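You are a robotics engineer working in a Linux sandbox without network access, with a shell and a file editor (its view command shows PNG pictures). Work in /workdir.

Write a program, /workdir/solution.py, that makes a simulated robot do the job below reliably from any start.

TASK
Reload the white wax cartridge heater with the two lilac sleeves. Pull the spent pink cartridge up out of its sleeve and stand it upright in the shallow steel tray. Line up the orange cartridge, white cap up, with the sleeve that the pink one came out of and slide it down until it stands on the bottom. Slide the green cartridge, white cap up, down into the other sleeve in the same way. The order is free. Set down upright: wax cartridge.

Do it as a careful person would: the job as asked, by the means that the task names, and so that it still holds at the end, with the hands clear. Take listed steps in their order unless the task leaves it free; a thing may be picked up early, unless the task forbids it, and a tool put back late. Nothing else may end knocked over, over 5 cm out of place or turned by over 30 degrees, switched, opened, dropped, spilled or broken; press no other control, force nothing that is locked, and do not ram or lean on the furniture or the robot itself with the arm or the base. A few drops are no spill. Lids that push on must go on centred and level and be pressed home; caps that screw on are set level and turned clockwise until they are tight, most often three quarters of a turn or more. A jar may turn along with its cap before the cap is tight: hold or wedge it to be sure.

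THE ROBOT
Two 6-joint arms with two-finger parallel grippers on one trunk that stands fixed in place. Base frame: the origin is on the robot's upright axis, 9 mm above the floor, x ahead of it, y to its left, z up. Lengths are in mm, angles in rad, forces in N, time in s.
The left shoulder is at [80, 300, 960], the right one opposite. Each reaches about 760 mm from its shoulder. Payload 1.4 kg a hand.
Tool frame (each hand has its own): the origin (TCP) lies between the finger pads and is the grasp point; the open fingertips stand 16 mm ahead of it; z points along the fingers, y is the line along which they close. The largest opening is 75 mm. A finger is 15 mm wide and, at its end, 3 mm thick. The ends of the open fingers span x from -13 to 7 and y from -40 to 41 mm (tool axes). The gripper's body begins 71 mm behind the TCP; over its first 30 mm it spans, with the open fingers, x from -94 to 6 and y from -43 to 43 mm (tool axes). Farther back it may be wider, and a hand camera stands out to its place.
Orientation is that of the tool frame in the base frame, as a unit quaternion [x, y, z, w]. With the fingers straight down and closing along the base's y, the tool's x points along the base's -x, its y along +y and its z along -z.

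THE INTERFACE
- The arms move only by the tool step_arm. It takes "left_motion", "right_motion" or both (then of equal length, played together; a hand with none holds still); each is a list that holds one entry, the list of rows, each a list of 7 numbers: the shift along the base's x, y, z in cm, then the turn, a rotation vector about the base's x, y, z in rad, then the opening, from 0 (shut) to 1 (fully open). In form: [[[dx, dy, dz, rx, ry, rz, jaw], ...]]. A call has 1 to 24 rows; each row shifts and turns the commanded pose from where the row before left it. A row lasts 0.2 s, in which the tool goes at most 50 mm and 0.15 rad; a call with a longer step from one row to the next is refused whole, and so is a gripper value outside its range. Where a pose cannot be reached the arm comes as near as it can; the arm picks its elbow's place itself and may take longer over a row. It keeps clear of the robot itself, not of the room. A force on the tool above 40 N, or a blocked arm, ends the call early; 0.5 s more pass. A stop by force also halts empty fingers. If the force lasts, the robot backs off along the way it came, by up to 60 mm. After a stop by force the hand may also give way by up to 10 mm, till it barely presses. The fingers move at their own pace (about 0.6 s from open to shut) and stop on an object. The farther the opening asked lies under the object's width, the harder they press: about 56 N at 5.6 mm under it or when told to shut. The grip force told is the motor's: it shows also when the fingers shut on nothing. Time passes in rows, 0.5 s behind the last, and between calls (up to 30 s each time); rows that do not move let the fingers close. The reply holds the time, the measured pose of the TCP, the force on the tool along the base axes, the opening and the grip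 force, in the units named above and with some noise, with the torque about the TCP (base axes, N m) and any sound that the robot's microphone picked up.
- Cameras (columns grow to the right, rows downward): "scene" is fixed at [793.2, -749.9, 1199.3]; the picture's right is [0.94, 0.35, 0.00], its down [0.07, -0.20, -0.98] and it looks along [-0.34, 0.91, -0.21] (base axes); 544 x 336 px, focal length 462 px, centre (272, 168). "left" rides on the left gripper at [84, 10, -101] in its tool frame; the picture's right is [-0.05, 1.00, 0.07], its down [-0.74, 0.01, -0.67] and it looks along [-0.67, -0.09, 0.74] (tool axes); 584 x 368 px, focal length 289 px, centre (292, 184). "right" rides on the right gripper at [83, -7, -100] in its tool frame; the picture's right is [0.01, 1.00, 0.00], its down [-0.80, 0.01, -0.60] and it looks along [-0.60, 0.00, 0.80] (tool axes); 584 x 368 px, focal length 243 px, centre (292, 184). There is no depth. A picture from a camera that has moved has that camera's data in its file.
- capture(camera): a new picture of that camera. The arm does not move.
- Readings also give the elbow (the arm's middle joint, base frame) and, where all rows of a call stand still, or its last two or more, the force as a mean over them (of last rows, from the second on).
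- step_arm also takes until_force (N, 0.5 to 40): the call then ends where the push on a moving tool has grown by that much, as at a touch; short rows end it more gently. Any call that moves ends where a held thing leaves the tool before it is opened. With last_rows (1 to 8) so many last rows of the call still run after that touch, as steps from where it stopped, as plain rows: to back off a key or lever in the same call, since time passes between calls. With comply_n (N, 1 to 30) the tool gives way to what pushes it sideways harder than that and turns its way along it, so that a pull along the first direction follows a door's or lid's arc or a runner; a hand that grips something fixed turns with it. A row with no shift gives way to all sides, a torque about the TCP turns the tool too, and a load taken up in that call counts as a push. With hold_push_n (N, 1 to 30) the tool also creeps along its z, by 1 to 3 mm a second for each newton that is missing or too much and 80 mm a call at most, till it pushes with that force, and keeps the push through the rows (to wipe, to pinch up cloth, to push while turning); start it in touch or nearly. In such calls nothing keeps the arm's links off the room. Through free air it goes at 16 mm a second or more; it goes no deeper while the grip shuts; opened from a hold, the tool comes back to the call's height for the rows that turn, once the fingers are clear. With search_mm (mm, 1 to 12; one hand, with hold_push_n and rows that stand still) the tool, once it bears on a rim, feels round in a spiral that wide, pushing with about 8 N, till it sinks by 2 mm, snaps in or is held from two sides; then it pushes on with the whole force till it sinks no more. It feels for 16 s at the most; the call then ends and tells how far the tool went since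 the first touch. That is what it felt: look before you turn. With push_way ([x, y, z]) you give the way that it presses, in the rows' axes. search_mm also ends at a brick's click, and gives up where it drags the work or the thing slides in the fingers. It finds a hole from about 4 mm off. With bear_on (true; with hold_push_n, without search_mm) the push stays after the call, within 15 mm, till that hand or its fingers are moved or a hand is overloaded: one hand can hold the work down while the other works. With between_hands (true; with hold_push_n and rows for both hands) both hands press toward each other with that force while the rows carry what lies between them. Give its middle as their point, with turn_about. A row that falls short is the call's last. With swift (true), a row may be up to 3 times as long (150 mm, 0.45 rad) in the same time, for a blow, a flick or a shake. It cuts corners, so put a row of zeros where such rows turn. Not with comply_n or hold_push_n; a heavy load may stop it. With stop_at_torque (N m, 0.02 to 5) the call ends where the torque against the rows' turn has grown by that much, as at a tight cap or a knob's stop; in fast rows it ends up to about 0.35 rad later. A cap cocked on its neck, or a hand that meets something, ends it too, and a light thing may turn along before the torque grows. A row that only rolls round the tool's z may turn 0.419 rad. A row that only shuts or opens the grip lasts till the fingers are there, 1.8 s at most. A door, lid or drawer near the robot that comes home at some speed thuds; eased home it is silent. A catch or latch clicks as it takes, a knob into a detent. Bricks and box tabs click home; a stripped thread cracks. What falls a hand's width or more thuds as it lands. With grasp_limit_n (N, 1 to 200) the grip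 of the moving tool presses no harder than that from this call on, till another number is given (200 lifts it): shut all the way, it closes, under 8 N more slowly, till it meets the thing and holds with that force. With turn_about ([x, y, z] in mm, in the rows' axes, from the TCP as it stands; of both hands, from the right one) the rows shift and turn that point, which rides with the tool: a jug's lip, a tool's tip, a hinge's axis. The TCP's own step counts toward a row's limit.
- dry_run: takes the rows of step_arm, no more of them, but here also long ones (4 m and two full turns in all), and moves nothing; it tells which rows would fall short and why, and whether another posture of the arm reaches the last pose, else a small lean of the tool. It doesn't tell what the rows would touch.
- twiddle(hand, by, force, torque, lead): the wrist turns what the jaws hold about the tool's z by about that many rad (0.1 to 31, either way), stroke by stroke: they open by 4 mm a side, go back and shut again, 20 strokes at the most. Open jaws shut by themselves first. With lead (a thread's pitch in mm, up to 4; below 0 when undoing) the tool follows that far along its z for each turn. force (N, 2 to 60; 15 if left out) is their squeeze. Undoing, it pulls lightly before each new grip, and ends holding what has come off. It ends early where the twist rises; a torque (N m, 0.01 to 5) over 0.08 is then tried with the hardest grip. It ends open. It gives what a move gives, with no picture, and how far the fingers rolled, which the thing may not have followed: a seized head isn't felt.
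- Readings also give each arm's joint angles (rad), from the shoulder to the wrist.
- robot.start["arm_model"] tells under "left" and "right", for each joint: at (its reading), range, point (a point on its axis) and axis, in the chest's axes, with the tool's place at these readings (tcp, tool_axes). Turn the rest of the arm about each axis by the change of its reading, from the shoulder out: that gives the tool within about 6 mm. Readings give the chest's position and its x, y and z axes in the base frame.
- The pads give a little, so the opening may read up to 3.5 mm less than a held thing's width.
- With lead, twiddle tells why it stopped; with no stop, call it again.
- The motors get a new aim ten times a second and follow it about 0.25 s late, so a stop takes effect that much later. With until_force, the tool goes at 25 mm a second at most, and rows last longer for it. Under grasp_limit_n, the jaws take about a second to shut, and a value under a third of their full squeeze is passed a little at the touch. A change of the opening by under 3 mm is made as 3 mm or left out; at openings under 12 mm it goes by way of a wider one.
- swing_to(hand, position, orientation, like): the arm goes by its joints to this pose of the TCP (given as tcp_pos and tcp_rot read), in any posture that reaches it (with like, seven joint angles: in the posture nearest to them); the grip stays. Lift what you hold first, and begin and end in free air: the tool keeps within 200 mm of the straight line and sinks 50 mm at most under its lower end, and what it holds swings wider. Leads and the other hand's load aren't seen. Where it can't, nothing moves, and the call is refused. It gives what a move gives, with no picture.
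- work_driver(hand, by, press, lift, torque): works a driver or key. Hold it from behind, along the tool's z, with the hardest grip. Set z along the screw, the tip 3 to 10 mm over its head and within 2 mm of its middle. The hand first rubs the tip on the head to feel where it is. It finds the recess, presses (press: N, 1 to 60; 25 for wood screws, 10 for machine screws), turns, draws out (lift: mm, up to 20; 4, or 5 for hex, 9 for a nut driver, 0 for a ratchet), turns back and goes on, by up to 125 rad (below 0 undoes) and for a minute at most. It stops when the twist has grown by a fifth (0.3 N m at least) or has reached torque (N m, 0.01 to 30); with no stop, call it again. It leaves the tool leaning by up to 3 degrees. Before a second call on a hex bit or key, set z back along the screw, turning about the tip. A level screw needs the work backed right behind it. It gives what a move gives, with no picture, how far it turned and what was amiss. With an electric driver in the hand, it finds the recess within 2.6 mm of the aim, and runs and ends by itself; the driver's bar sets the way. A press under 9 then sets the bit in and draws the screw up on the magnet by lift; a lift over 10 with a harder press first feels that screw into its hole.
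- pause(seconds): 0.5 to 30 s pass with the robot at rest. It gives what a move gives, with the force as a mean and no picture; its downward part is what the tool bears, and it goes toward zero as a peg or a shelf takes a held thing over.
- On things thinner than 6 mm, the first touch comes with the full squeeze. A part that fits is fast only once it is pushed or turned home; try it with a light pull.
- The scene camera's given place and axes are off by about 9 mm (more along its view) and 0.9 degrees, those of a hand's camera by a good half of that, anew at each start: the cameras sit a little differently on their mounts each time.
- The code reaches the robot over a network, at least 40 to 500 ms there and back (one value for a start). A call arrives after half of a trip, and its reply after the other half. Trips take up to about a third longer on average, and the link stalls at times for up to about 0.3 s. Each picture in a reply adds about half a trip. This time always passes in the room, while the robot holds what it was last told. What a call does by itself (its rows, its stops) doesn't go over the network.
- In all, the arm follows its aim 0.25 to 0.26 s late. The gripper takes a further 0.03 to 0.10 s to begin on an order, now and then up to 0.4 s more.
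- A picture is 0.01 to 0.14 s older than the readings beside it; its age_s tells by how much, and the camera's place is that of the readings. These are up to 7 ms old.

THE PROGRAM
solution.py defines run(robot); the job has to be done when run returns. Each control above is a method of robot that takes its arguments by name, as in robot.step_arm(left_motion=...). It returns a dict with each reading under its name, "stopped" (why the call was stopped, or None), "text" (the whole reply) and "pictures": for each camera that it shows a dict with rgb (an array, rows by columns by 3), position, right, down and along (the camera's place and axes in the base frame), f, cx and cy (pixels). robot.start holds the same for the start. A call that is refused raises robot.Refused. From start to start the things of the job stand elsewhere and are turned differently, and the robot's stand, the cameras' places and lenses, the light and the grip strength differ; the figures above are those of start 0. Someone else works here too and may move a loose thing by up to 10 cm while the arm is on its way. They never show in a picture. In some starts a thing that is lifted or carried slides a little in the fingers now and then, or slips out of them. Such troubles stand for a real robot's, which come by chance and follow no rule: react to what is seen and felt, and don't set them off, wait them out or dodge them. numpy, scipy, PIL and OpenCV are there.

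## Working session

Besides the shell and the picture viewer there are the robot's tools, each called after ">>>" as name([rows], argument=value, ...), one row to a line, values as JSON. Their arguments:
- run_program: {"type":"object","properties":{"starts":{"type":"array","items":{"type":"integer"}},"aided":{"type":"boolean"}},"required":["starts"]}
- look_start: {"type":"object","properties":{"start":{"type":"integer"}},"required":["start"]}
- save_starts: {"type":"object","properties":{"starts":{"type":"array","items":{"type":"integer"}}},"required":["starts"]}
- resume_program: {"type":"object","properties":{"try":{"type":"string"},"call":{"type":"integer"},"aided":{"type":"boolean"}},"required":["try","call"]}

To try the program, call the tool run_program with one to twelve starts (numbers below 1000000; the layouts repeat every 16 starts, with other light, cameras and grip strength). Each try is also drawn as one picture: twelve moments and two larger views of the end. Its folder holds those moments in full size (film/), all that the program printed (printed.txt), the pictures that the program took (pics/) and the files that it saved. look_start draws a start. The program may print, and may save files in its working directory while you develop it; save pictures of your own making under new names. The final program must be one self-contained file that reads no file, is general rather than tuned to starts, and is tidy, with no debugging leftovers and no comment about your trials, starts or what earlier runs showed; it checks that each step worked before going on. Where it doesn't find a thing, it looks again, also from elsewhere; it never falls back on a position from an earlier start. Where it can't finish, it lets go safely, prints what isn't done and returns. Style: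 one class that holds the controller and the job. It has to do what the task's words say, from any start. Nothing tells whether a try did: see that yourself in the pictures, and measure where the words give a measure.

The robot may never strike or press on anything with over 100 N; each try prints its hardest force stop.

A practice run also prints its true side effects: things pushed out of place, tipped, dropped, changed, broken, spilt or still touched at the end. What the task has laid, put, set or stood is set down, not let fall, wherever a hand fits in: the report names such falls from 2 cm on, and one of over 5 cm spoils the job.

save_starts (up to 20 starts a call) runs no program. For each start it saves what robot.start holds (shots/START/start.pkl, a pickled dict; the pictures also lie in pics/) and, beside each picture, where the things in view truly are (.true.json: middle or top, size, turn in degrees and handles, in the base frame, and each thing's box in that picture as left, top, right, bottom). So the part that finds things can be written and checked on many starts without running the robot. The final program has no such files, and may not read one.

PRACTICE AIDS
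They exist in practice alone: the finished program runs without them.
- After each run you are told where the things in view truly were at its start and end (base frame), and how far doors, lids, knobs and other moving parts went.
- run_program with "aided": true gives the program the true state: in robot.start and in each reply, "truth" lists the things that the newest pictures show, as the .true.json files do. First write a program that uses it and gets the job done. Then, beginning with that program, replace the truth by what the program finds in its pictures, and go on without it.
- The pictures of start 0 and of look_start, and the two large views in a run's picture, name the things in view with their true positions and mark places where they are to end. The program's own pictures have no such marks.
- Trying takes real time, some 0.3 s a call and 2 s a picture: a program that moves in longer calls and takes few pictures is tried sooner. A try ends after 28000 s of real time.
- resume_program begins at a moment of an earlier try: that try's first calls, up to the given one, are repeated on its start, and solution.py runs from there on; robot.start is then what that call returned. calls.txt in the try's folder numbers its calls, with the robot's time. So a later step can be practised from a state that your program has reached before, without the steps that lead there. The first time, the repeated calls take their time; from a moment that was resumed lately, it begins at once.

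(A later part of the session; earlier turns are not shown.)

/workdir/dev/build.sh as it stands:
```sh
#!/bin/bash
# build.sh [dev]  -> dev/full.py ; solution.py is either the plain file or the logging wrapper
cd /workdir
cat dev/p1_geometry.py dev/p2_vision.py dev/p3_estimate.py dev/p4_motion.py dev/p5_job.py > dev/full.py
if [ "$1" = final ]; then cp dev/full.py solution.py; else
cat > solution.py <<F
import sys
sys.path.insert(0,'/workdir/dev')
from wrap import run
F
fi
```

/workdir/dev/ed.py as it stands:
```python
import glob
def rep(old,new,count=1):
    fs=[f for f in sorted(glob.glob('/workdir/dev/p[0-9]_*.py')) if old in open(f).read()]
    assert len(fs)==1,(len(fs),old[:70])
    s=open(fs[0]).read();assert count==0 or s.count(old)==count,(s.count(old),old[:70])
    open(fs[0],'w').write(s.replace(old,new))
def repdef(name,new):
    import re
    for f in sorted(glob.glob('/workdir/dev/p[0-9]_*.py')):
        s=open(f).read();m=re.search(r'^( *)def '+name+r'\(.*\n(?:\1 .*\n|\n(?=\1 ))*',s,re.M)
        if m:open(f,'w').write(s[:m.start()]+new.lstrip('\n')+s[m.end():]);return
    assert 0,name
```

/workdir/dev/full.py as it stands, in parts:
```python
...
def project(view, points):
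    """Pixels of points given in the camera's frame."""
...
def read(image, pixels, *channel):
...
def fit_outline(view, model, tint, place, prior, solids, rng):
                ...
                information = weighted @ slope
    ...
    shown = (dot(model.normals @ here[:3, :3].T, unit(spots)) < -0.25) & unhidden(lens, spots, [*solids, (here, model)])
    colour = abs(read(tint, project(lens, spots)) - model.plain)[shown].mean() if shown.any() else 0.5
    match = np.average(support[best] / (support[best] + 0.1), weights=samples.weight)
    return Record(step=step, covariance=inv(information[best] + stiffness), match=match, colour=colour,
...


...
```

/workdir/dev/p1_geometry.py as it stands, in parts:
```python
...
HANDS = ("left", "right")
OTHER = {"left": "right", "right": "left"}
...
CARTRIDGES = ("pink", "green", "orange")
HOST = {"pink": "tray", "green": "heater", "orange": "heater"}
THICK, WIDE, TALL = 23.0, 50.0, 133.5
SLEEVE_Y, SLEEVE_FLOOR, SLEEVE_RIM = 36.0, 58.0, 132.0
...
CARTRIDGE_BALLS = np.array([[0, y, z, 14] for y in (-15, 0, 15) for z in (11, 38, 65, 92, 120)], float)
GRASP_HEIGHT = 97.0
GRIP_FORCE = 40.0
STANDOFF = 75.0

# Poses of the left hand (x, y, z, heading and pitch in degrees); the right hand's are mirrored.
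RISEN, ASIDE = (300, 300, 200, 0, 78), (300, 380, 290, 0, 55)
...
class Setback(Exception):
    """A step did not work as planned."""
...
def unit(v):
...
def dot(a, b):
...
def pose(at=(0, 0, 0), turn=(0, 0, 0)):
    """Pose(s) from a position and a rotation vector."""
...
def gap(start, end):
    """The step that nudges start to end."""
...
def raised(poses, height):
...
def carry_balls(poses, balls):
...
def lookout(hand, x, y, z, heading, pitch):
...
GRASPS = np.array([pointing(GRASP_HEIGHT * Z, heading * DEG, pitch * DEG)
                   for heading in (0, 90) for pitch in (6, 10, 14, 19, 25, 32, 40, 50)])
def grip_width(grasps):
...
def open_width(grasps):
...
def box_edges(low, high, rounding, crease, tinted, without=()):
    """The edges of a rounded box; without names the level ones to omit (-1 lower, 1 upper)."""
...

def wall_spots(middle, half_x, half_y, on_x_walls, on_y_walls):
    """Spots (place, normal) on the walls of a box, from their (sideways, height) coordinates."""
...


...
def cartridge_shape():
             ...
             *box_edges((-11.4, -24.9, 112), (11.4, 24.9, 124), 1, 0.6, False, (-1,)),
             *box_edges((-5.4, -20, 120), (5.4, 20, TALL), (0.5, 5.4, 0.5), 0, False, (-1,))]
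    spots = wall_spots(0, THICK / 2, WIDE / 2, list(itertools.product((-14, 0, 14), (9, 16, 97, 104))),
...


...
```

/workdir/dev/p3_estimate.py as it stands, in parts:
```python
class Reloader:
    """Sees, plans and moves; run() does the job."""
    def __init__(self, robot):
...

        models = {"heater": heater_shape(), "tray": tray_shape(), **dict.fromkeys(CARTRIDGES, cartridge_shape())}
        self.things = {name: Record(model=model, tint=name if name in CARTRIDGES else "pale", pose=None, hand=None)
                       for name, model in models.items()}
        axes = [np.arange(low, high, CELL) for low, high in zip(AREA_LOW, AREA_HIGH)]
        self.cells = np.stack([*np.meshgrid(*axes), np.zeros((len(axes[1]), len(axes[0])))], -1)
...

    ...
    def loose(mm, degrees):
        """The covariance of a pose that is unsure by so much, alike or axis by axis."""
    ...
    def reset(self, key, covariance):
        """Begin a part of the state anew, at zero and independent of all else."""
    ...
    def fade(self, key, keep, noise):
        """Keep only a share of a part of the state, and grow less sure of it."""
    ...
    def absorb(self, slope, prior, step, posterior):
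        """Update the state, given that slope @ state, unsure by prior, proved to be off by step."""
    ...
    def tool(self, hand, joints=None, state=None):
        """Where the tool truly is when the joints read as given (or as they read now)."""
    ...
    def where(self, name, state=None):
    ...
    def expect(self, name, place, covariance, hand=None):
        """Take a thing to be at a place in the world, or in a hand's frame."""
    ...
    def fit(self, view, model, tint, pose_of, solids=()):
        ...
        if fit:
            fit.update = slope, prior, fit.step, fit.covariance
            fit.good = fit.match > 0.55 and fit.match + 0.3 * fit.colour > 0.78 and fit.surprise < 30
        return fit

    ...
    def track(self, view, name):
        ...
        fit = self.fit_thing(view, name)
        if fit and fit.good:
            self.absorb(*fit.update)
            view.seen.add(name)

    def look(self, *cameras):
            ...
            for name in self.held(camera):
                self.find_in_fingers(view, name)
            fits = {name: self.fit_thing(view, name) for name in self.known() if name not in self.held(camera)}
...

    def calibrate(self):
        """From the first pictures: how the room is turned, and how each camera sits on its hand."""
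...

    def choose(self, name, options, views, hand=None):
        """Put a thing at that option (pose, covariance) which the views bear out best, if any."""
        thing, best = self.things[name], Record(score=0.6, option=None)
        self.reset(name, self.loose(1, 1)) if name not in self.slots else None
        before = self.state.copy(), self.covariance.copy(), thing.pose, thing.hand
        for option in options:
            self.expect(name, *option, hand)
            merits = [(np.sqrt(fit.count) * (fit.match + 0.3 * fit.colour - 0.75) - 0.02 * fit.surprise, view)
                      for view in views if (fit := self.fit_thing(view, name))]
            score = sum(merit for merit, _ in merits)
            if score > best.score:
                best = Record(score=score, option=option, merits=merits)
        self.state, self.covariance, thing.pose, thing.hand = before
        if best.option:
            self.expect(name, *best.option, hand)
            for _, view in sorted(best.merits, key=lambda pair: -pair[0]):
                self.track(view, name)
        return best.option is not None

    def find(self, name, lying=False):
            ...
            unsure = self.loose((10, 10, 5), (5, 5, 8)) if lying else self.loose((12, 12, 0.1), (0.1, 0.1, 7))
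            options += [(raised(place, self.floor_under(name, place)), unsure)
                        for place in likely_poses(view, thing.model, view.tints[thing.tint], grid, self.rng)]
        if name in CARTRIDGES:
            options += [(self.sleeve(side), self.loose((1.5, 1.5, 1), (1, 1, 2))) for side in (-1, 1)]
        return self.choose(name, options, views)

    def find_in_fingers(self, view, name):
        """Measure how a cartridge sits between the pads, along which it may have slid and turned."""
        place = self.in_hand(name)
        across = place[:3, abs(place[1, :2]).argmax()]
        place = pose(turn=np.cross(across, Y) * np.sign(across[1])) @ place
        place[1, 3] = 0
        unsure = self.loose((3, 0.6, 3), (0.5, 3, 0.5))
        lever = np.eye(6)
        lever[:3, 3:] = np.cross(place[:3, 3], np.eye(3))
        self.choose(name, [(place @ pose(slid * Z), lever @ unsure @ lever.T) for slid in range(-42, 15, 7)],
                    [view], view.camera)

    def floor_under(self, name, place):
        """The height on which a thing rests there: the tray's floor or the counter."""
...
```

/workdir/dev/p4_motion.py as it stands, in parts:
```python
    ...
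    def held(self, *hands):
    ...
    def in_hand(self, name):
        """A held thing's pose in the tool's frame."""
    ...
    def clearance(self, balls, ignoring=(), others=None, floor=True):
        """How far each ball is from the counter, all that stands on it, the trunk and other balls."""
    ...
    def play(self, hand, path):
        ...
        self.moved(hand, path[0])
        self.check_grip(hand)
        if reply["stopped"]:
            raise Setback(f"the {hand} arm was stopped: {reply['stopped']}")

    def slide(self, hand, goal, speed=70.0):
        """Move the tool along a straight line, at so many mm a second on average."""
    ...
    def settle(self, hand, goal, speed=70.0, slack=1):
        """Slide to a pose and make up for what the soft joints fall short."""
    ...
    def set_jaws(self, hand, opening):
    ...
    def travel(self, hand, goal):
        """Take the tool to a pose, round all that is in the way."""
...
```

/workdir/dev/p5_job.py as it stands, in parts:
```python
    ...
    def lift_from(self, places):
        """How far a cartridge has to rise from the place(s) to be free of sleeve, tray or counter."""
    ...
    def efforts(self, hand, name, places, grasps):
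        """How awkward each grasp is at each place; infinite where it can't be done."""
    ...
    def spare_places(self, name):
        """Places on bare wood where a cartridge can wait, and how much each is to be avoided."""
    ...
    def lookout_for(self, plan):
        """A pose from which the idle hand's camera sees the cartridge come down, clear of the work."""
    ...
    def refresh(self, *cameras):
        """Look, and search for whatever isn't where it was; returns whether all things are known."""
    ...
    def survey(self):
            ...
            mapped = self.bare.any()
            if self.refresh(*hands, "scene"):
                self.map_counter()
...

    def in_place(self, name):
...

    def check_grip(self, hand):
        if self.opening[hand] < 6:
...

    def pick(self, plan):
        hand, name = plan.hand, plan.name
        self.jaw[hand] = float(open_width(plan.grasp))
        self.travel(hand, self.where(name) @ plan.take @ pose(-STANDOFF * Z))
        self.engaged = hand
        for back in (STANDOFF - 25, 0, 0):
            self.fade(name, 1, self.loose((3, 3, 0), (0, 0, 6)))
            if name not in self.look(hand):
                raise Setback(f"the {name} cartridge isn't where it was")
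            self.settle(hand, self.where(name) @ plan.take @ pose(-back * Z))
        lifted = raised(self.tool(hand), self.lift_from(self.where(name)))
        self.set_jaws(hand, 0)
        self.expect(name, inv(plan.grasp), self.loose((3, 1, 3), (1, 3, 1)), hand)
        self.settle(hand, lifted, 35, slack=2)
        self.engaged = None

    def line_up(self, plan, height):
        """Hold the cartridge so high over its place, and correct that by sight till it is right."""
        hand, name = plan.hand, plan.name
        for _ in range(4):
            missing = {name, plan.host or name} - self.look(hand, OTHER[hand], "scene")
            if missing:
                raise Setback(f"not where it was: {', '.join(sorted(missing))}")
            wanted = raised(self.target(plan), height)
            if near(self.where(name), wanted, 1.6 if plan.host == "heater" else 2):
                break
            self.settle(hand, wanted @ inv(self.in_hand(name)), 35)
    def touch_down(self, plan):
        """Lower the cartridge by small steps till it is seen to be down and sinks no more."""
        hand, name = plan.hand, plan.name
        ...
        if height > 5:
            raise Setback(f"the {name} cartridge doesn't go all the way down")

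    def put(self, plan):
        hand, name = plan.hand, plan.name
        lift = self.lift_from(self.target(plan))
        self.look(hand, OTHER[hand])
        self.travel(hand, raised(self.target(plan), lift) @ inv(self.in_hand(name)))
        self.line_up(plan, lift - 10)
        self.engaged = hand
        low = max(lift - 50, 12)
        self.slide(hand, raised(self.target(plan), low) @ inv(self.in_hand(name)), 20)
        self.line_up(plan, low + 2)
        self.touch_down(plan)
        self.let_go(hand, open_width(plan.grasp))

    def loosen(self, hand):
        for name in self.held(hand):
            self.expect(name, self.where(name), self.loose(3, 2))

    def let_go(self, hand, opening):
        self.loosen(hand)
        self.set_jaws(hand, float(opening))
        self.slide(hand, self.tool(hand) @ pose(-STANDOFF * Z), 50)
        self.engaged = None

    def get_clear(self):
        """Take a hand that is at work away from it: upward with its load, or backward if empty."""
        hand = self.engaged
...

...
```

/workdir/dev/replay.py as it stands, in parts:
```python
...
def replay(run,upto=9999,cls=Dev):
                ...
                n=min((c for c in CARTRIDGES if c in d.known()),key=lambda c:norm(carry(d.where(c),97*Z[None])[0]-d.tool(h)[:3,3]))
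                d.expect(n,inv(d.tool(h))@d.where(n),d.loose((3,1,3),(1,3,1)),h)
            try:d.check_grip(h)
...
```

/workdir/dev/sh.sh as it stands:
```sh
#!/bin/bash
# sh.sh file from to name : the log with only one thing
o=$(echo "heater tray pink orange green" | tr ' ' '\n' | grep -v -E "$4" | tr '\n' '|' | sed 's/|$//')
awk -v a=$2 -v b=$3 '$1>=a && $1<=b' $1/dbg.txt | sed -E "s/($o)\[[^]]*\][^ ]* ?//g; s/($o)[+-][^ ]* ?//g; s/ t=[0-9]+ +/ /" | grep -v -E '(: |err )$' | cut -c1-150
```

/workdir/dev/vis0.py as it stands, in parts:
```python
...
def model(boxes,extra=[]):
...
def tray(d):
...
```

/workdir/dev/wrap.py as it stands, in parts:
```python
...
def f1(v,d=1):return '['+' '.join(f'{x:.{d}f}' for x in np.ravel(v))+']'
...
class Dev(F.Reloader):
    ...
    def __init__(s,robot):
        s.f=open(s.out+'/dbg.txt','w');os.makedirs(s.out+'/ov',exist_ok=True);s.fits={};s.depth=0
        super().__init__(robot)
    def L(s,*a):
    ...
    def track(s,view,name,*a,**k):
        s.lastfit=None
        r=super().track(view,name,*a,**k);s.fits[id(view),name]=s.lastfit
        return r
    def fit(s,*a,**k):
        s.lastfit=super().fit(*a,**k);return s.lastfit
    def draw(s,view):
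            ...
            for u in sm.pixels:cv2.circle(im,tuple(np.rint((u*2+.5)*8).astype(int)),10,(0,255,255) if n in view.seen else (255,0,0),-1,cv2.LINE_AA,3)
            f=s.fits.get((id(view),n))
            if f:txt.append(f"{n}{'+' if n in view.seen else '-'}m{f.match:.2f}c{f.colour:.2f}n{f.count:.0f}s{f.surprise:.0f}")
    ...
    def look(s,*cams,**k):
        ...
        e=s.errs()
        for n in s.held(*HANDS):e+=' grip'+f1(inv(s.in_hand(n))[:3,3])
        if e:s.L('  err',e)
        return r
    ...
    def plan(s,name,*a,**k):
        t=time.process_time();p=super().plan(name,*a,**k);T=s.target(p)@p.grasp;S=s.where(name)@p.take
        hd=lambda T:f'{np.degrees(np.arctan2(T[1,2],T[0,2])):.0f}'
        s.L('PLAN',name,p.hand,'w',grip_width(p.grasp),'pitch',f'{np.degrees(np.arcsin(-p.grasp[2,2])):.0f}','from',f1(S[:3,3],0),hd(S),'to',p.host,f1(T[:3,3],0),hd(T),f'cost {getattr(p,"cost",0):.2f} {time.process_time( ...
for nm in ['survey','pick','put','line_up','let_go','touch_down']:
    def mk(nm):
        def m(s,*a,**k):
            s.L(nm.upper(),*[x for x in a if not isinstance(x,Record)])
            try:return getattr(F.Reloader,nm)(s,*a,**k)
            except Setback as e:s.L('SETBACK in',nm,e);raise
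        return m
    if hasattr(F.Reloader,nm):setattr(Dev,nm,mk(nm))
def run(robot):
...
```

View /workdir/dev/m.png

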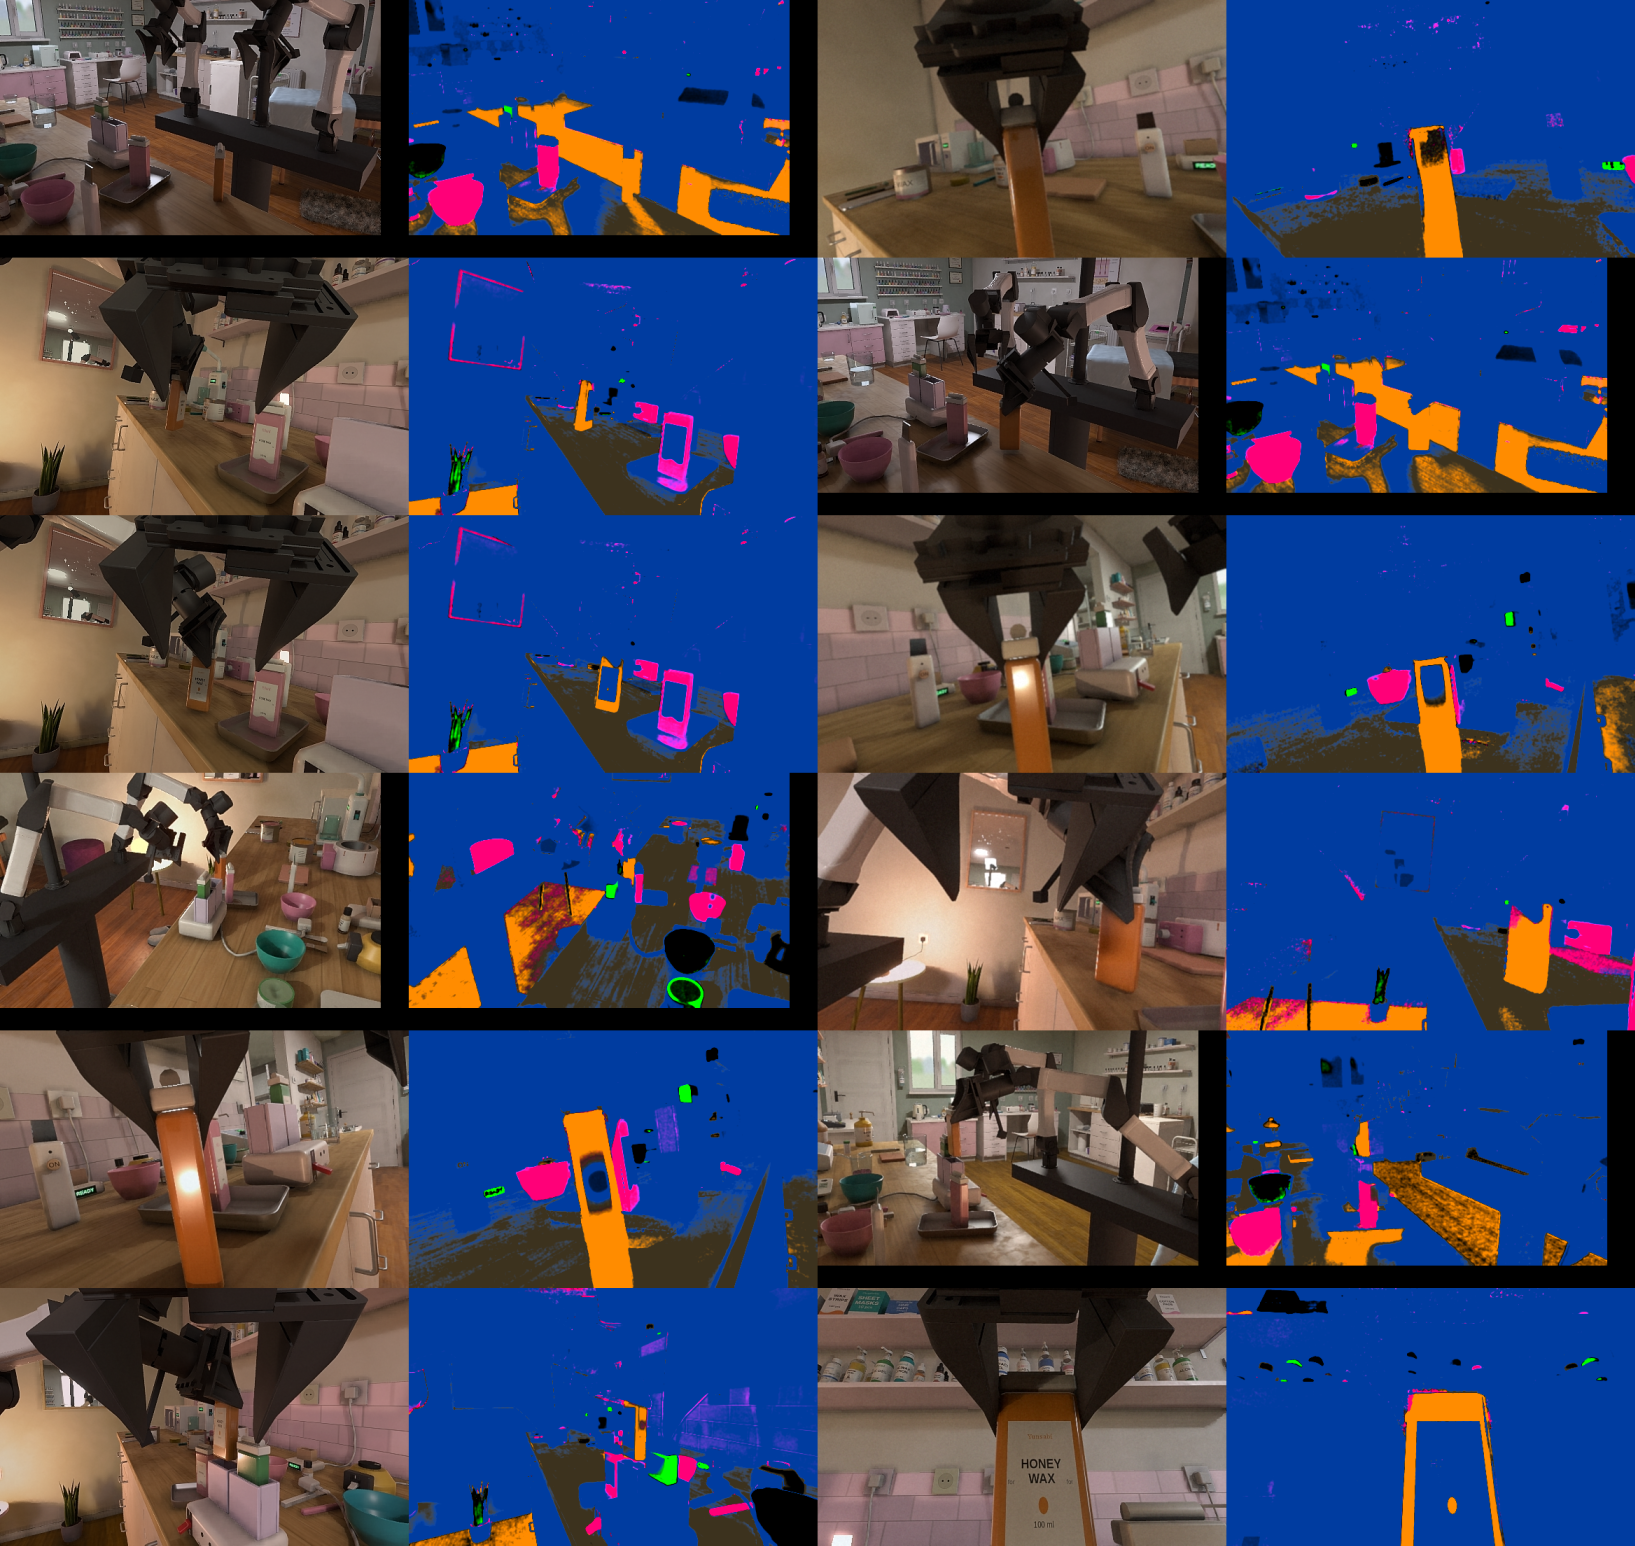

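```bash
cd /workdir/dev && cat > /tmp/e2.py <<'EOF'
import sys; sys.path.insert(0,'/workdir/dev')
from ed import *
rep('''def wall_spots(''','''def roller_edges(height, radius, half_length):
    """The upper half of a roller whose axis runs along y."""
    axle, reach = height * Z, half_length * Y
    yield from ((axle - reach, axle + reach, Z, side * X, radius, 0, False) for side in (-1, 1))
    spokes = [np.cos(angle) * X + np.sin(angle) * Z for angle in np.linspace(-0.3, np.pi + 0.3, 7)]
    for end, (first, second) in itertools.product((-reach, reach), zip(spokes, spokes[1:])):
        yield axle + end + radius * first, axle + end + radius * second, unit(end), unit(first + second), 0, 0, False


def wall_spots(''')
rep('''*box_edges((-5.4, -20, 120), (5.4, 20, TALL), (0.5, 5.4, 0.5), 0, False, (-1,))]''','''*roller_edges(TALL - 5.4, 5.4, 20)]''')
rep('''    colour = abs(read(tint, project(lens, spots)) - model.plain)[shown].mean() if shown.any() else 0.5
''','''    colour = np.mean([read(view.tints["pale"] if plain else tint, pixel)
                      for plain, pixel in zip(model.plain[shown], project(lens, spots[shown]))] or [0.5])
''')
repdef('choose','''
    def choose(self, name, options, views, hand=None):
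        """Put a thing at that option (pose, covariance, handicap) which the views bear out best, if any."""
        thing, best = self.things[name], Record(score=0.3, option=None)
        before = self.state.copy(), self.covariance.copy(), thing.pose, thing.hand
        for *option, handicap in options:
            self.expect(name, *option, hand)
            fits = sorted(filter(None, (self.fit_thing(view, name) for view in views)), key=lambda fit: -fit.merit)
            score = sum(fit.merit for fit in fits) - handicap
            if score > best.score:
                best = Record(score=score, option=option, fits=fits)
        self.state, self.covariance, thing.pose, thing.hand = before
        if best.option:
            self.expect(name, *best.option, hand)
            self.accept(name, best.fits[0])
            for fit in best.fits[1:]:
                self.track(fit.view, name)
        return best.option is not None
''')
repdef('track','''
    def accept(self, name, fit):
        self.absorb(*fit.update)
        fit.view.seen.add(name)

    def track(self, view, name):
        """Measure a thing in a view, if it shows about where it is expected; a held one is surely there."""
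        fit = self.fit_thing(view, name)
        needed = 0.5 if self.things[name].hand else 0.55
        if fit and fit.match > needed and fit.surprise < 30 and (fit.likeness > 0.78 or self.things[name].hand):
            self.accept(name, fit)
''')
rep('''            fit.update = slope, prior, fit.step, fit.covariance
            fit.good = fit.match > 0.55 and fit.match + 0.3 * fit.colour > 0.78 and fit.surprise < 30
''','''            fit.view, fit.update = view, (slope, prior, fit.step, fit.covariance)
            fit.likeness = fit.match + 0.3 * fit.colour
            fit.merit = np.sqrt(fit.count) * (fit.likeness - 0.75) - 0.02 * fit.surprise
''')
rep('''        if fit and fit.good:
            self.absorb(*fit.update)
''','''        if fit and fit.match > 0.63 and fit.surprise < 30:
            self.absorb(*fit.update)
''')
rep('''self.floor_under(name, place)), unsure)''','''self.floor_under(name, place)), unsure, 0.3)''')
rep('''self.loose((1.5, 1.5, 1), (1, 1, 2))) for''','''self.loose((1.5, 1.5, 1), (1, 1, 2)), 0.3) for''')
repdef('find_in_fingers','''
    def find_in_fingers(self, view, name):
        """Measure how a cartridge sits between the pads, along which it may have slid and turned."""
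        grasp = self.things[name].grasp
        shift = gap(grasp, inv(self.in_hand(name)))
        place = inv(raised(grasp, shift[2]) @ pose(turn=dot(shift[3:], grasp[:3, 1]) * Y))
        lever = np.eye(6)
        lever[:3, 3:] = np.cross(place[:3, 3], np.eye(3))
        unsure = lever @ self.loose((3, 0.6, 3), (0.8, 3, 0.8)) @ lever.T
        options = [(place @ pose(slid * Z), unsure, 0.3 * bool(slid)) for slid in (0, *range(-42, 15, 7))]
        self.choose(name, options, [view], view.camera)
''')
rep('''        axes = [np.arange(low''','''        for name in self.things:
            self.reset(name, self.loose(1, 1))
        axes = [np.arange(low''')
EOF
python /tmp/e2.py && python - <<'EOF'
import re
s=open('/workdir/dev/wrap.py').read()
s=s.replace('''    def fit(s,*a,**k):''','''    def accept(s,name,fit):
        super().accept(name,fit);s.fits[id(fit.view.seen),name]=fit
    def fit_thing(s,view,name):
        f=super().fit_thing(view,name)
        if f and s.things[name].hand==view.camera:
            st,cv=s.state.copy(),s.covariance.copy();s.absorb(*f.update);s.opts.append((f.merit,inv(s.in_hand(name))[2,3]));s.state,s.covariance=st,cv
        return f
    def find_in_fingers(s,view,name):
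        s.opts=[];super().find_in_fingers(view,name);z=inv(s.in_hand(name))[2,3]
        s.margin=max([m for m,g in s.opts if abs(g-z)<4],default=-9)-max([m for m,g in s.opts if abs(g-z)>=6],default=-9)
    def fit(s,*a,**k):''')
s=s.replace("s.fits[id(view),name]=s.lastfit","s.fits[id(view.seen),name]=s.lastfit").replace("s.fits.get((id(view),n))","s.fits.get((id(view.seen),n))")
s=s.replace("f1(inv(s.in_hand(n))[:3,3])\n","f1(inv(s.in_hand(n))[:3,3])+f' mg{s.margin:.1f}'\n").replace("s.depth=0","s.opts=[];s.margin=9")
open('/workdir/dev/wrap.py','w').write(s)
s=open('/workdir/dev/replay.py').read()
s=s.replace("d.expect(n,inv(d.tool(h))@d.where(n),d.loose((3,1,3),(1,3,1)),h)","""Gs=[inv(d.where(n)@pose(turn=a*Z))@d.tool(h) for a in (0,np.pi)]
                G=min(GRASPS,key=lambda G:min(norm(gap(G,g)[3:]) for g in Gs));d.things[n].grasp=G
                d.expect(n,inv(G),d.loose((3,1,3),(1,3,1)),h)""")
open('/workdir/dev/replay.py','w').write(s)
EOF
cat > mg.py <<'EOF'
import sys,re,glob,numpy as np
for d in sorted(sum((glob.glob(a) for a in sys.argv[1:]),[])):
    M=[(float(m.group(1)),l.split()[0]) for l in open(d+'/dbg.txt') if (m:=re.search(r' mg(\S+)',l))]
    if M:print(d.split('/')[-1],'median',np.median([m for m,_ in M]).round(1),sorted(M)[:4])
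EOF
./build.sh && (python replay.py '007*' & python replay.py '008*'; wait) && python hov.py r '007*' '008*' | cut -c1-42,60- && python acc.py '/tmp/r/00[78]*'; python mg.py '/tmp/r/00[78]*'
```

```text
007_start0 72 g r [-1  0  2  0] 1/2 r+m0.777c0.88n21s3 s+m0.83c0.73n26s4
007_start0 146 o r [0 0 1 0] 1/1 r+m0.80c01.00n14s6 s+m0.77c0.73n20s3
007_start0 185 o r [0 1 1 0] 1/0 r+m0.82c00.98n28s3 s+m0.80c0.83n19s2
007_start1 148 g r [ 1 -1  0  0] 1/1 r+m0..68c1.00n19s0 s+m0.84c0.59n14s1
007_start1 231 o r [ 1 -1 -1  0] 1/2 r+m0..78c1.00n19s4 s+m0.77c1.00n17s2
007_start5 119 g r [0 1 0 0] 0/0 r+m0.77c10.89n22s0 s+m0.86c1.00n32s2
007_start5 227 o r [ 2 -1  1  0] 0/0 r+m0.+m0.81c1.00n24s2
008_start2 132 g r [-1 -2 -1 -1] 0/1 r+m0..81c0.92n21s0 s+m0.73c0.98n16s1
008_start2 183 o l [1 2 0 0] 1/2 l+m0.74c10.46n22s6 s+m0.82c0.75n21s3
008_start2 223 o l [ 0  0 -2 -2] 1/3 l+m0..54c0.36n22s1 s+m0.82c0.89n21s10
008_start3 93 g r [0 0 0 0] 1/2 r+m0.76c1..00n21s0 s+m0.77c0.75n20s1
008_start4 82 g r [ 0 -1  0 -1] 0/0 r+m0.879c1.00n23s1 s+m0.80c0.78n22s1
008_start4 177 o r [0 0 0 0] 1/0 r+m0.81c01.00n14s5 s+m0.73c0.71n17s1
008_start6 78 g r [0 0 0 1] 1/1 r+m0.76c1..00n19s2 s+m0.70c0.75n19s0
008_start6 180 o r [ 0 -1 -1  2] 1/0 r+m0..78c1.00n9s1 s+m0.76c0.77n24s5
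008_start7 78 g r [ 0 -1 -1  0] 1/1 r+m0.889c0.96n21s2 s+m0.66c0.60n17s1
008_start7 173 o r [-1  1  0  0] 1/1 r+m0..64c1.00n12s4 s+m0.75c0.64n23s3
008_start8 78 g r [ 0 -1  0  0] 0/0 r+m0.878c1.00n20s0 s+m0.82c0.74n23s1
008_start8 167 o r [ 0  0 -1  0] 1/0 r+m0..86c1.00n12s4 s+m0.75c0.73n19s1
007_start0 n>3:6/280 118o[ 5 2 0 -1 -1] | miss 
007_start1 n>3:0/342 | miss 
007_start2 n>3:0/185 | miss 
007_start5 n>3:1/320 217o[ 1 0 4 -1 1] | miss 
008_start2 n>3:17/359 205o[ 1 2 -9 0 -1] 265g[ 2 0 1 -5 0] 245t[4 0 0 0 0] 252p[-1 4 1 0 0] | miss 
008_start3 n>3:5/334 105g[4 1 0 0 5] 145o[-2 4 0 0 0] | miss 
008_start4 n>3:0/300 | miss 
008_start6 n>3:75/310 78o[ 6 -1 0 0 0] 125t[ 5 -1 0 1 0] 60g[-4 -1 0 1 0] 84p[ 4 -1 1 0 0] | miss 
008_start7 n>3:105/320 140o[-9 3 -1 0 0] 192p[-6 1 1 0 0] 147t[-5 1 0 0 0] | miss 
008_start8 n>3:0/305 | miss 
007_start0 median 2.1 [(1.1, '118'), (1.1, '207'), (1.2, '102'), (1.4, '111')]
007_start1 median 2.4 [(1.0, '181'), (1.1, '194'), (1.3, '186'), (1.3, '190')]
007_start5 median 1.8 [(0.7, '126'), (1.1, '68'), (1.2, '64'), (1.2, '85')]
008_start2 median 1.7 [(0.4, '227'), (0.9, '178'), (1.0, '245'), (1.1, '138')]
008_start3 median 1.7 [(0.8, '145'), (0.8, '147'), (1.0, '101'), (1.0, '143')]
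008_start4 median 1.6 [(1.1, '132'), (1.1, '181'), (1.1, '78'), (1.2, '82')]
008_start6 median 2.1 [(0.8, '186'), (1.0, '192'), (1.0, '94'), (1.1, '194')]
008_start7 median 1.9 [(0.7, '122'), (0.9, '186'), (0.9, '188'), (1.0, '127')]
008_start8 median 1.8 [(0.6, '82'), (1.1, '88'), (1.2, '157'), (1.3, '86')]
```

```bash
cd /workdir/dev && ./sh.sh /tmp/r/008_start7 134 147 'orange|heater|tray|pink'; ./sh.sh /workdir/runs/008_start7 136 143 'zzz' | grep play; grep -E ' err ' /tmp/r/008_start6/dbg.txt | sed -n '6,22p' | cut -c1-170
```

```text
136 look 134l: heater+m0.79c1.00n55s2 tray+m0.80c1.00n26s1 orange+m0.82c0.72n46s2
136 look 135r: heater+m0.84c1.00n33s0 tray+m0.86c0.92n25s0 pink+m0.90c1.00n22s0 orange+m0.85c0.97n26s2
136 look 136s: heater+m0.85c1.00n46s1 tray+m0.88c0.96n24s0 pink+m0.88c0.96n28s0 orange+m0.76c1.00n21s2
136 err pink[-2 10 3]y1t0/0 orange[-5 9 2]y1t0/0 tray[-2 11 3]y1t0/0 heater[2 9 3]y1t0/0 grip[0.1 3.9 107.2] mg1.1
138 look 138l: heater+m0.79c1.00n52s1 tray+m0.84c0.90n25s0 orange+m0.82c0.76n46s2
138 err pink[-2 10 3]y1t0/0 orange[-5 9 1]y1t0/0 tray[-2 11 3]y1t0/0 heater[2 9 3]y1t0/0 grip[0.1 3.7 107.2] mg1.1
140 look 140l: heater+m0.76c1.00n52s2 tray+m0.79c1.00n26s0 orange+m0.84c0.78n44s2
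140 err pink[-2 10 3]y1t0/0 orange[-7 12 2]y1t2/2 tray[-2 11 3]y1t0/0 heater[2 9 3]y1t0/0 grip[-0.0 4.0 107.5] mg1.1
147 look 145l: heater+m0.80c1.00n51s2 tray+m0.85c1.00n18s0 pink+m0.73c1.00n21s1 orange+m0.79c0.97n32s3
147 look 146r: heater+m0.84c1.00n64s1 tray+m0.89c0.87n17s0 pink+m0.85c1.00n24s1 orange+m0.89c1.00n24s4
147 look 147s: heater+m0.85c1.00n46s0 tray+m0.88c0.96n24s0 pink+m0.89c0.96n28s0 orange+m0.84c1.00n32s4
147 err pink[-2 10 3]y0t0/0 orange[-5 9 3]y2t0/0 heater[2 10 3]y1t0/0 tray[-3 11 3]y1t0/0
147 refr 147s: heater+m0.85c1.00n46s0 tray+m0.88c0.96n24s0 pink+m0.89c0.96n28s0 orange+m0.84c1.00n32s4
147 refr 145l: heater+m0.80c1.00n51s2 tray+m0.85c1.00n18s0 pink+m0.73c1.00n21s1 orange+m0.79c0.97n32s3
147 refr 146r: heater+m0.84c1.00n64s1 tray+m0.89c0.87n17s0 pink+m0.85c1.00n24s1 orange+m0.89c1.00n24s4
147 err pink[-2 10 3]y0t0/0 orange[-5 9 3]y2t0/0 heater[2 10 3]y1t0/0 tray[-3 11 3]y1t0/0 stand [2.8 1.1]
137 play l 3 at [561.6 171.7 108.1] off [-0.8 -0.4 -2.9] [0.1 0.5 -0.1] F [8 -1 0] o 22.8 32.4  
139 play l 3 at [564.1 172.8 107.8] off [1.4 1.3 4.2] [-0.1 -0.9 0.3] F [9 -1 1] o 22.8 32.4  
141 play l 3 at [564.7 171.5 109.0] off [1.4 -0.3 1.0] [-0.2 -0.5 -0.0] F [6 -2 1] o 52.9 0.1  
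142 play l 9 at [526.0 210.0 162.7] off [1.9 -0.8 4.0] [-0.4 -0.4 -0.1] F [4 -1 0] o 52.9 0.1  
143 play l 13 at [343.3 209.9 278.4] off [-1.6 -0.0 3.3] [0.1 -0.5 -0.7] F [-2 2 -3] o 74.8 0.1  
 22 t=39   err pink[-3 -3 4]y-1t0/0 orange[-1 -4 4]y-1t0/0 green[-6 -3 4]y0t0/0 heater[-4 -3 3]y-0t0/0 tray[-2 -4 3]y-0t0/0
 28 t=47   err pink[-4 -4 4]y-0t2/2 orange[0 -5 3]y-1t0/0 green[-7 -4 3]y0t0/0 heater[-5 -5 3]y-1t0/0 tray[-2 -5 3]y-1t0/0 grip[1.7 0.0 100.6] mg2.2
 32 t=52   err pink[-2 -6 3]y-1t1/1 orange[0 -6 3]y-1t0/0 green[-7 -5 3]y0t0/0 tray[-2 -6 3]y-0t0/0 heater[-5 -5 3]y-1t0/0 grip[1.8 -0.0 100.8] mg2.5
 36 t=54   err pink[-2 -5 3]y-1t0/0 orange[0 -6 3]y-1t0/0 green[-7 -6 4]y1t0/0 tray[-2 -6 3]y-0t0/0 heater[-5 -6 3]y-1t0/0 grip[1.3 0.0 100.6] mg2.4
 40 t=57   err pink[-2 -5 3]y-1t0/0 orange[0 -6 4]y-1t0/0 green[-7 -6 4]y1t0/0 tray[-2 -6 3]y-0t0/0 heater[-5 -6 3]y-1t0/0 grip[1.0 -0.1 100.4] mg2.7
 42 t=58   err pink[-3 -6 4]y-0t1/0 orange[-0 -6 4]y-1t0/0 green[-7 -6 4]y1t0/0 tray[-2 -6 3]y-0t0/0 heater[-5 -6 3]y-1t0/0 grip[1.4 -0.0 100.7] mg2.6
 44 t=60   err pink[-3 -6 3]y0t0/1 orange[-0 -6 4]y-1t0/0 green[-7 -6 4]y1t0/0 tray[-2 -6 3]y-0t0/0 heater[-5 -5 3]y-1t0/0 grip[0.8 -0.0 100.4] mg3.2
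 46 t=61   err pink[-3 -6 3]y-1t1/2 orange[-0 -6 4]y-1t0/0 green[-7 -6 4]y1t0/0 tray[-2 -6 3]y-0t0/0 heater[-5 -5 3]y-1t0/0 grip[0.9 -0.0 100.5] mg1.9
 48 t=63   err pink[-3 -5 3]y-1t1/2 orange[-1 -6 4]y-1t0/0 green[-7 -6 4]y1t0/0 tray[-2 -6 3]y-0t0/0 heater[-5 -5 3]y-1t0/0 grip[0.8 -0.1 100.4] mg1.8
 55 t=76   err pink[-3 -6 4]y-1t0/0 orange[-1 -6 4]y-1t0/0 green[-7 -5 4]y0t0/0 heater[-5 -5 3]y-1t0/0 tray[-2 -6 3]y-0t0/0
 55 t=76   err pink[-3 -6 4]y-1t0/0 orange[-1 -6 4]y-1t0/0 green[-7 -5 4]y0t0/0 heater[-5 -5 3]y-1t0/0 tray[-2 -6 3]y-0t0/0 stand [6.2 3.8]
 58 t=86   err pink[-3 -7 5]y-1t0/0 orange[-1 -8 4]y-1t0/0 green[-9 -7 4]y0t0/0 heater[-6 -6 4]y-1t0/0 tray[-3 -8 4]y-0t0/0
 60 t=87   err pink[-3 -8 5]y-1t0/0 orange[-1 -8 4]y-1t0/0 green[-10 -8 4]y-0t0/0 heater[-6 -7 4]y-1t0/0 tray[-3 -8 4]y-0t0/0
 63 t=90   err pink[-3 -7 5]y-1t0/0 orange[-1 -8 5]y-1t0/0 green[-10 -8 5]y0t0/0 heater[-6 -7 4]y-1t0/0 tray[-3 -8 4]y-0t0/0
 70 t=97   err pink[-4 -7 6]y-1t0/0 orange[-1 -8 5]y-1t0/0 green[-9 -8 5]y0t0/0 heater[-6 -7 5]y-1t0/0 tray[-3 -8 4]y-0t0/0 grip[0.5 -0.2 96.7] mg1.4
 74 t=103   err pink[-4 -8 6]y-1t0/0 orange[-1 -8 5]y-1t0/0 green[-6 -7 6]y0t2/2 heater[-6 -6 5]y-1t0/0 tray[-3 -8 5]y-0t0/0 grip[0.3 -0.2 96.8] mg1.8
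 78 t=105   err pink[-4 -8 6]y-1t0/0 orange[-1 -8 5]y-1t0/0 green[-7 -7 5]y-0t1/1 heater[-7 -7 5]y-1t0/0 tray[-3 -8 5]y-0t0/0 grip[0.7 -0.2 97.0] mg1.9
```

```bash
cd /workdir/dev && cat > /tmp/e3.py <<'EOF'
import sys; sys.path.insert(0,'/workdir/dev')
from ed import *
repdef('plan','''
    def plan(self, name, anywhere=False):
        """The first transfer of the easiest series that takes a cartridge to its goal, or None."""
        thing = self.things[name]
        grasps = np.concatenate([GRASPS, [inv(self.in_hand(name))]]) if thing.hand else GRASPS
        spares, spare_cost = self.spare_places(name)
        goals, goal_cost = (spares, spare_cost) if anywhere else self.goals(name)
        vacant = self.clearance(carry_balls(goals, CARTRIDGE_BALLS), [name, HOST[name]], floor=False).min(-1) > 0
        places = np.concatenate([goals, spares, [self.where(name)]])
        # A cartridge is the same after a half turn. The table's axes are hand, half turn, place, grasp.
        turned = np.array([places, places @ pose(turn=np.pi * Z)])
        table = np.array([[self.efforts(hand, name, either, grasps) for either in turned] for hand in HANDS])
        effort = table.min(1)
        remaining = np.r_[np.where(vacant, goal_cost, np.inf), np.full(len(spares) + 1, np.inf)]
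        for _ in range(3):
            putting = (effort + remaining[:, None]).min(1, keepdims=True)
            remaining[len(goals):-1] = (effort + putting).min((0, 2))[len(goals):-1] + spare_cost + 2
        taking = effort[:, -1:].copy()
        if thing.hand:
            taking[:] = np.inf
            taking[HANDS.index(thing.hand), 0, -1] = 0
        total = taking + effort + remaining[:, None]
        if not np.isfinite(total.min()):
            return None
        hand, place, grasp = np.unravel_index(total.argmin(), total.shape)
        source, target = (turned[table[hand, :, k, grasp].argmin(), k] for k in (-1, place))
        host = HOST[name] if place < len(goals) and not anywhere else None
        return Record(name=name, hand=HANDS[hand], grasp=grasps[grasp], host=host, cost=total.min(),
                      take=inv(places[-1]) @ source @ grasps[grasp],
                      place=inv(self.where(host)) @ target if host else target)
''')
repdef('pick','''
    def pick(self, plan):
        """Close in on a cartridge by sight, lift it, and see that it still sits well in the fingers."""
        hand, name = plan.hand, plan.name
        self.jaw[hand] = float(open_width(plan.grasp))
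        self.travel(hand, self.where(name) @ plan.take @ pose(-STANDOFF * Z))
        self.engaged = hand
        for back in (STANDOFF - 25, 0, 0):
            self.fade(name, 1, self.loose((3, 3, 0), (0, 0, 6)))
            if name not in self.look(hand):
                raise Setback(f"the {name} cartridge isn't where it was")
            self.settle(hand, self.where(name) @ plan.take @ pose(-back * Z))
        source = self.where(name) @ plan.take @ inv(plan.grasp)
        lifted = raised(self.tool(hand), self.lift_from(source))
        self.set_jaws(hand, 0)
        if abs(self.opening[hand] - grip_width(plan.grasp)) > 6:
            raise Setback(f"the fingers didn't close squarely on the {name} cartridge")
        self.things[name].grasp = plan.grasp
        self.expect(name, inv(plan.grasp), self.loose((3, 1, 3), (1, 3, 1)), hand)
        self.settle(hand, lifted, 35, slack=2)
        self.look(hand, OTHER[hand])
        if inv(self.in_hand(name))[2, 3] > GRASP_HEIGHT + 14:
            self.touch_down(Record(**{**vars(plan), "host": None, "place": source}))
            raise Setback(f"the {name} cartridge slid in the fingers and was set back")
        self.engaged = None
''')
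rep('''            raise Setback(f"the {name} cartridge doesn't go all the way down")
''','''            raise Setback(f"the {name} cartridge doesn't go all the way down")
        self.let_go(hand, open_width(plan.grasp))
''')
rep('till it is seen to be down and sinks no more."""','till it is seen to be down and sinks no more, and let go."""')
repdef('put','''
    def put(self, plan):
        """Carry the held cartridge over its place and stand it there."""
        hand, name = plan.hand, plan.name
        lift = self.lift_from(self.target(plan))
        self.travel(hand, raised(self.target(plan), lift) @ inv(self.in_hand(name)))
        self.line_up(plan, lift - 10)
        self.engaged = hand
        low = max(lift - 50, 12)
        self.slide(hand, raised(self.target(plan), low) @ inv(self.in_hand(name)), 20)
        if gap(self.target(plan), self.where(name))[2] > low + 17:
            raise Setback(f"the {name} cartridge met something on its way down")
        self.line_up(plan, low + 2)
        self.touch_down(plan)
''')
repdef('let_go','''
    def let_go(self, hand, opening):
        """Open the fingers and draw them back."""
        self.loosen(hand)
        self.set_jaws(hand, float(opening))
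        self.slide(hand, self.tool(hand) @ pose(-STANDOFF * Z), 50)
        self.engaged = None
''')
s=open('/workdir/dev/p5_job.py').read()
s=s[:s.index('    def get_clear(self)')]+'''    def get_clear(self, hand):
        """Take a hand that is at work away from it: upward with its load, or backward if empty."""
        if self.held(hand):
            foot = self.where(*self.held(hand))[2, 3]
            free = SLEEVE_RIM + 22 if foot > SLEEVE_FLOOR - 15 else 42
            self.settle(hand, raised(self.tool(hand), max(free - foot, 0)), 35, slack=2)
        else:
            self.let_go(hand, WIDE + 16)

    def transfer(self, anywhere=False):
        """Take the next cartridge that can be moved to its goal, or to a place on the way there."""
        waiting = self.held(*HANDS) or self.undone()
        plan = next(filter(None, (self.plan(name, anywhere) for name in waiting)), None)
        if not plan:
            raise Setback(f"no way found to move: {', '.join(waiting)}")
        self.travel(OTHER[plan.hand], self.lookout_for(plan))
        if not self.held(plan.hand):
            self.pick(plan)
        self.put(plan)

    def abandon(self, name):
        """Lower a held cartridge onto whatever is under it, and let go."""
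        hand = self.things[name].hand
        stalled = 0
        while stalled < 15 and self.where(name)[2, 3] > -10:
            lower = raised(self.tool(hand), -10)
            self.slide(hand, lower, 20)
            stalled = max(stalled + gap(lower, self.tool(hand))[2] - 2, 0)
        self.let_go(hand, WIDE + 16)

    def attempt(self, step, *arguments):
        """Do a step and tell whether it worked; if not, take the hand away from the work."""
        try:
            step(*arguments)
            return True
        except (Setback, self.robot.Refused) as setback:
            print(f"Setback: {setback}.")
            hand, self.engaged = self.engaged, None
            if hand:
                self.attempt(self.get_clear, hand)
            return False

    def run(self):
        self.calibrate()
        for hand in HANDS:
            self.attempt(self.slide, hand, lookout(hand, *RISEN), 100)
        for transfers in itertools.count():
            surveyed = self.attempt(self.survey) or self.attempt(self.survey)
            if surveyed and not self.spent_side:
                self.spent_side = np.sign((inv(self.where("heater")) @ self.where("pink"))[1, 3])
            if not surveyed or not self.undone() or transfers == MOST_TRANSFERS:
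                break
            self.attempt(self.transfer)
        for name in self.held(*HANDS):
            if not self.attempt(self.transfer, True) and self.things[name].hand:
                self.attempt(self.abandon, name)
        for name in self.undone():
            print(f"Not done: the {name} cartridge doesn't stand in its place in the {HOST[name]}.")
        if not self.undone():
            print("The heater is reloaded and the spent cartridge stands in the tray.")


def run(robot):
    Reloader(robot).run()
'''
open('/workdir/dev/p5_job.py','w').write(s)
rep('''    def check_grip(self''','''    def undone(self):
        return [name for name in CARTRIDGES if not self.in_place(name)]

    def check_grip(self''')
rep('STANDOFF = 75.0\n','STANDOFF = 75.0\nMOST_TRANSFERS = 16\n')
rep('''        self.check_grip(hand)
        if reply["stopped"]:
''','''        self.check_grip(hand)
        if reply["stopped"]:
            self.drag[hand][:] = 0
''')
rep('if self.refresh(*hands, "scene"):','if self.refresh(*HANDS, "scene"):')
rep('''Record(model=model, tint=name if name in CARTRIDGES else "pale", pose=None, hand=None)
                       for name, model in models.items()}''','''Record(model=model, tint=name if name in CARTRIDGES else "pale",
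                                    pose=None, hand=None, grasp=None) for name, model in models.items()}''')
EOF
python /tmp/e3.py && python - <<'EOF'
s=open('/workdir/dev/wrap.py').read()
s=s.replace("p=super().plan(name,*a,**k);T=","p=super().plan(name,*a,**k)\n        if not p:s.L('NOPLAN',name);return p\n        T=")
s=s.replace("            try:return getattr(F.Reloader,nm)(s,*a,**k)\n            except Setback as e:s.L('SETBACK in',nm,e);raise","            try:return getattr(F.Reloader,nm)(s,*a,**k)\n            except Setback as e:\n                if not hasattr(e,'told'):s.L('SETBACK in',nm,e);e.told=1\n                raise")
open('/workdir/dev/wrap.py','w').write(s)
EOF
./build.sh && python -c "import wrap"
```

```text
(no output)
```

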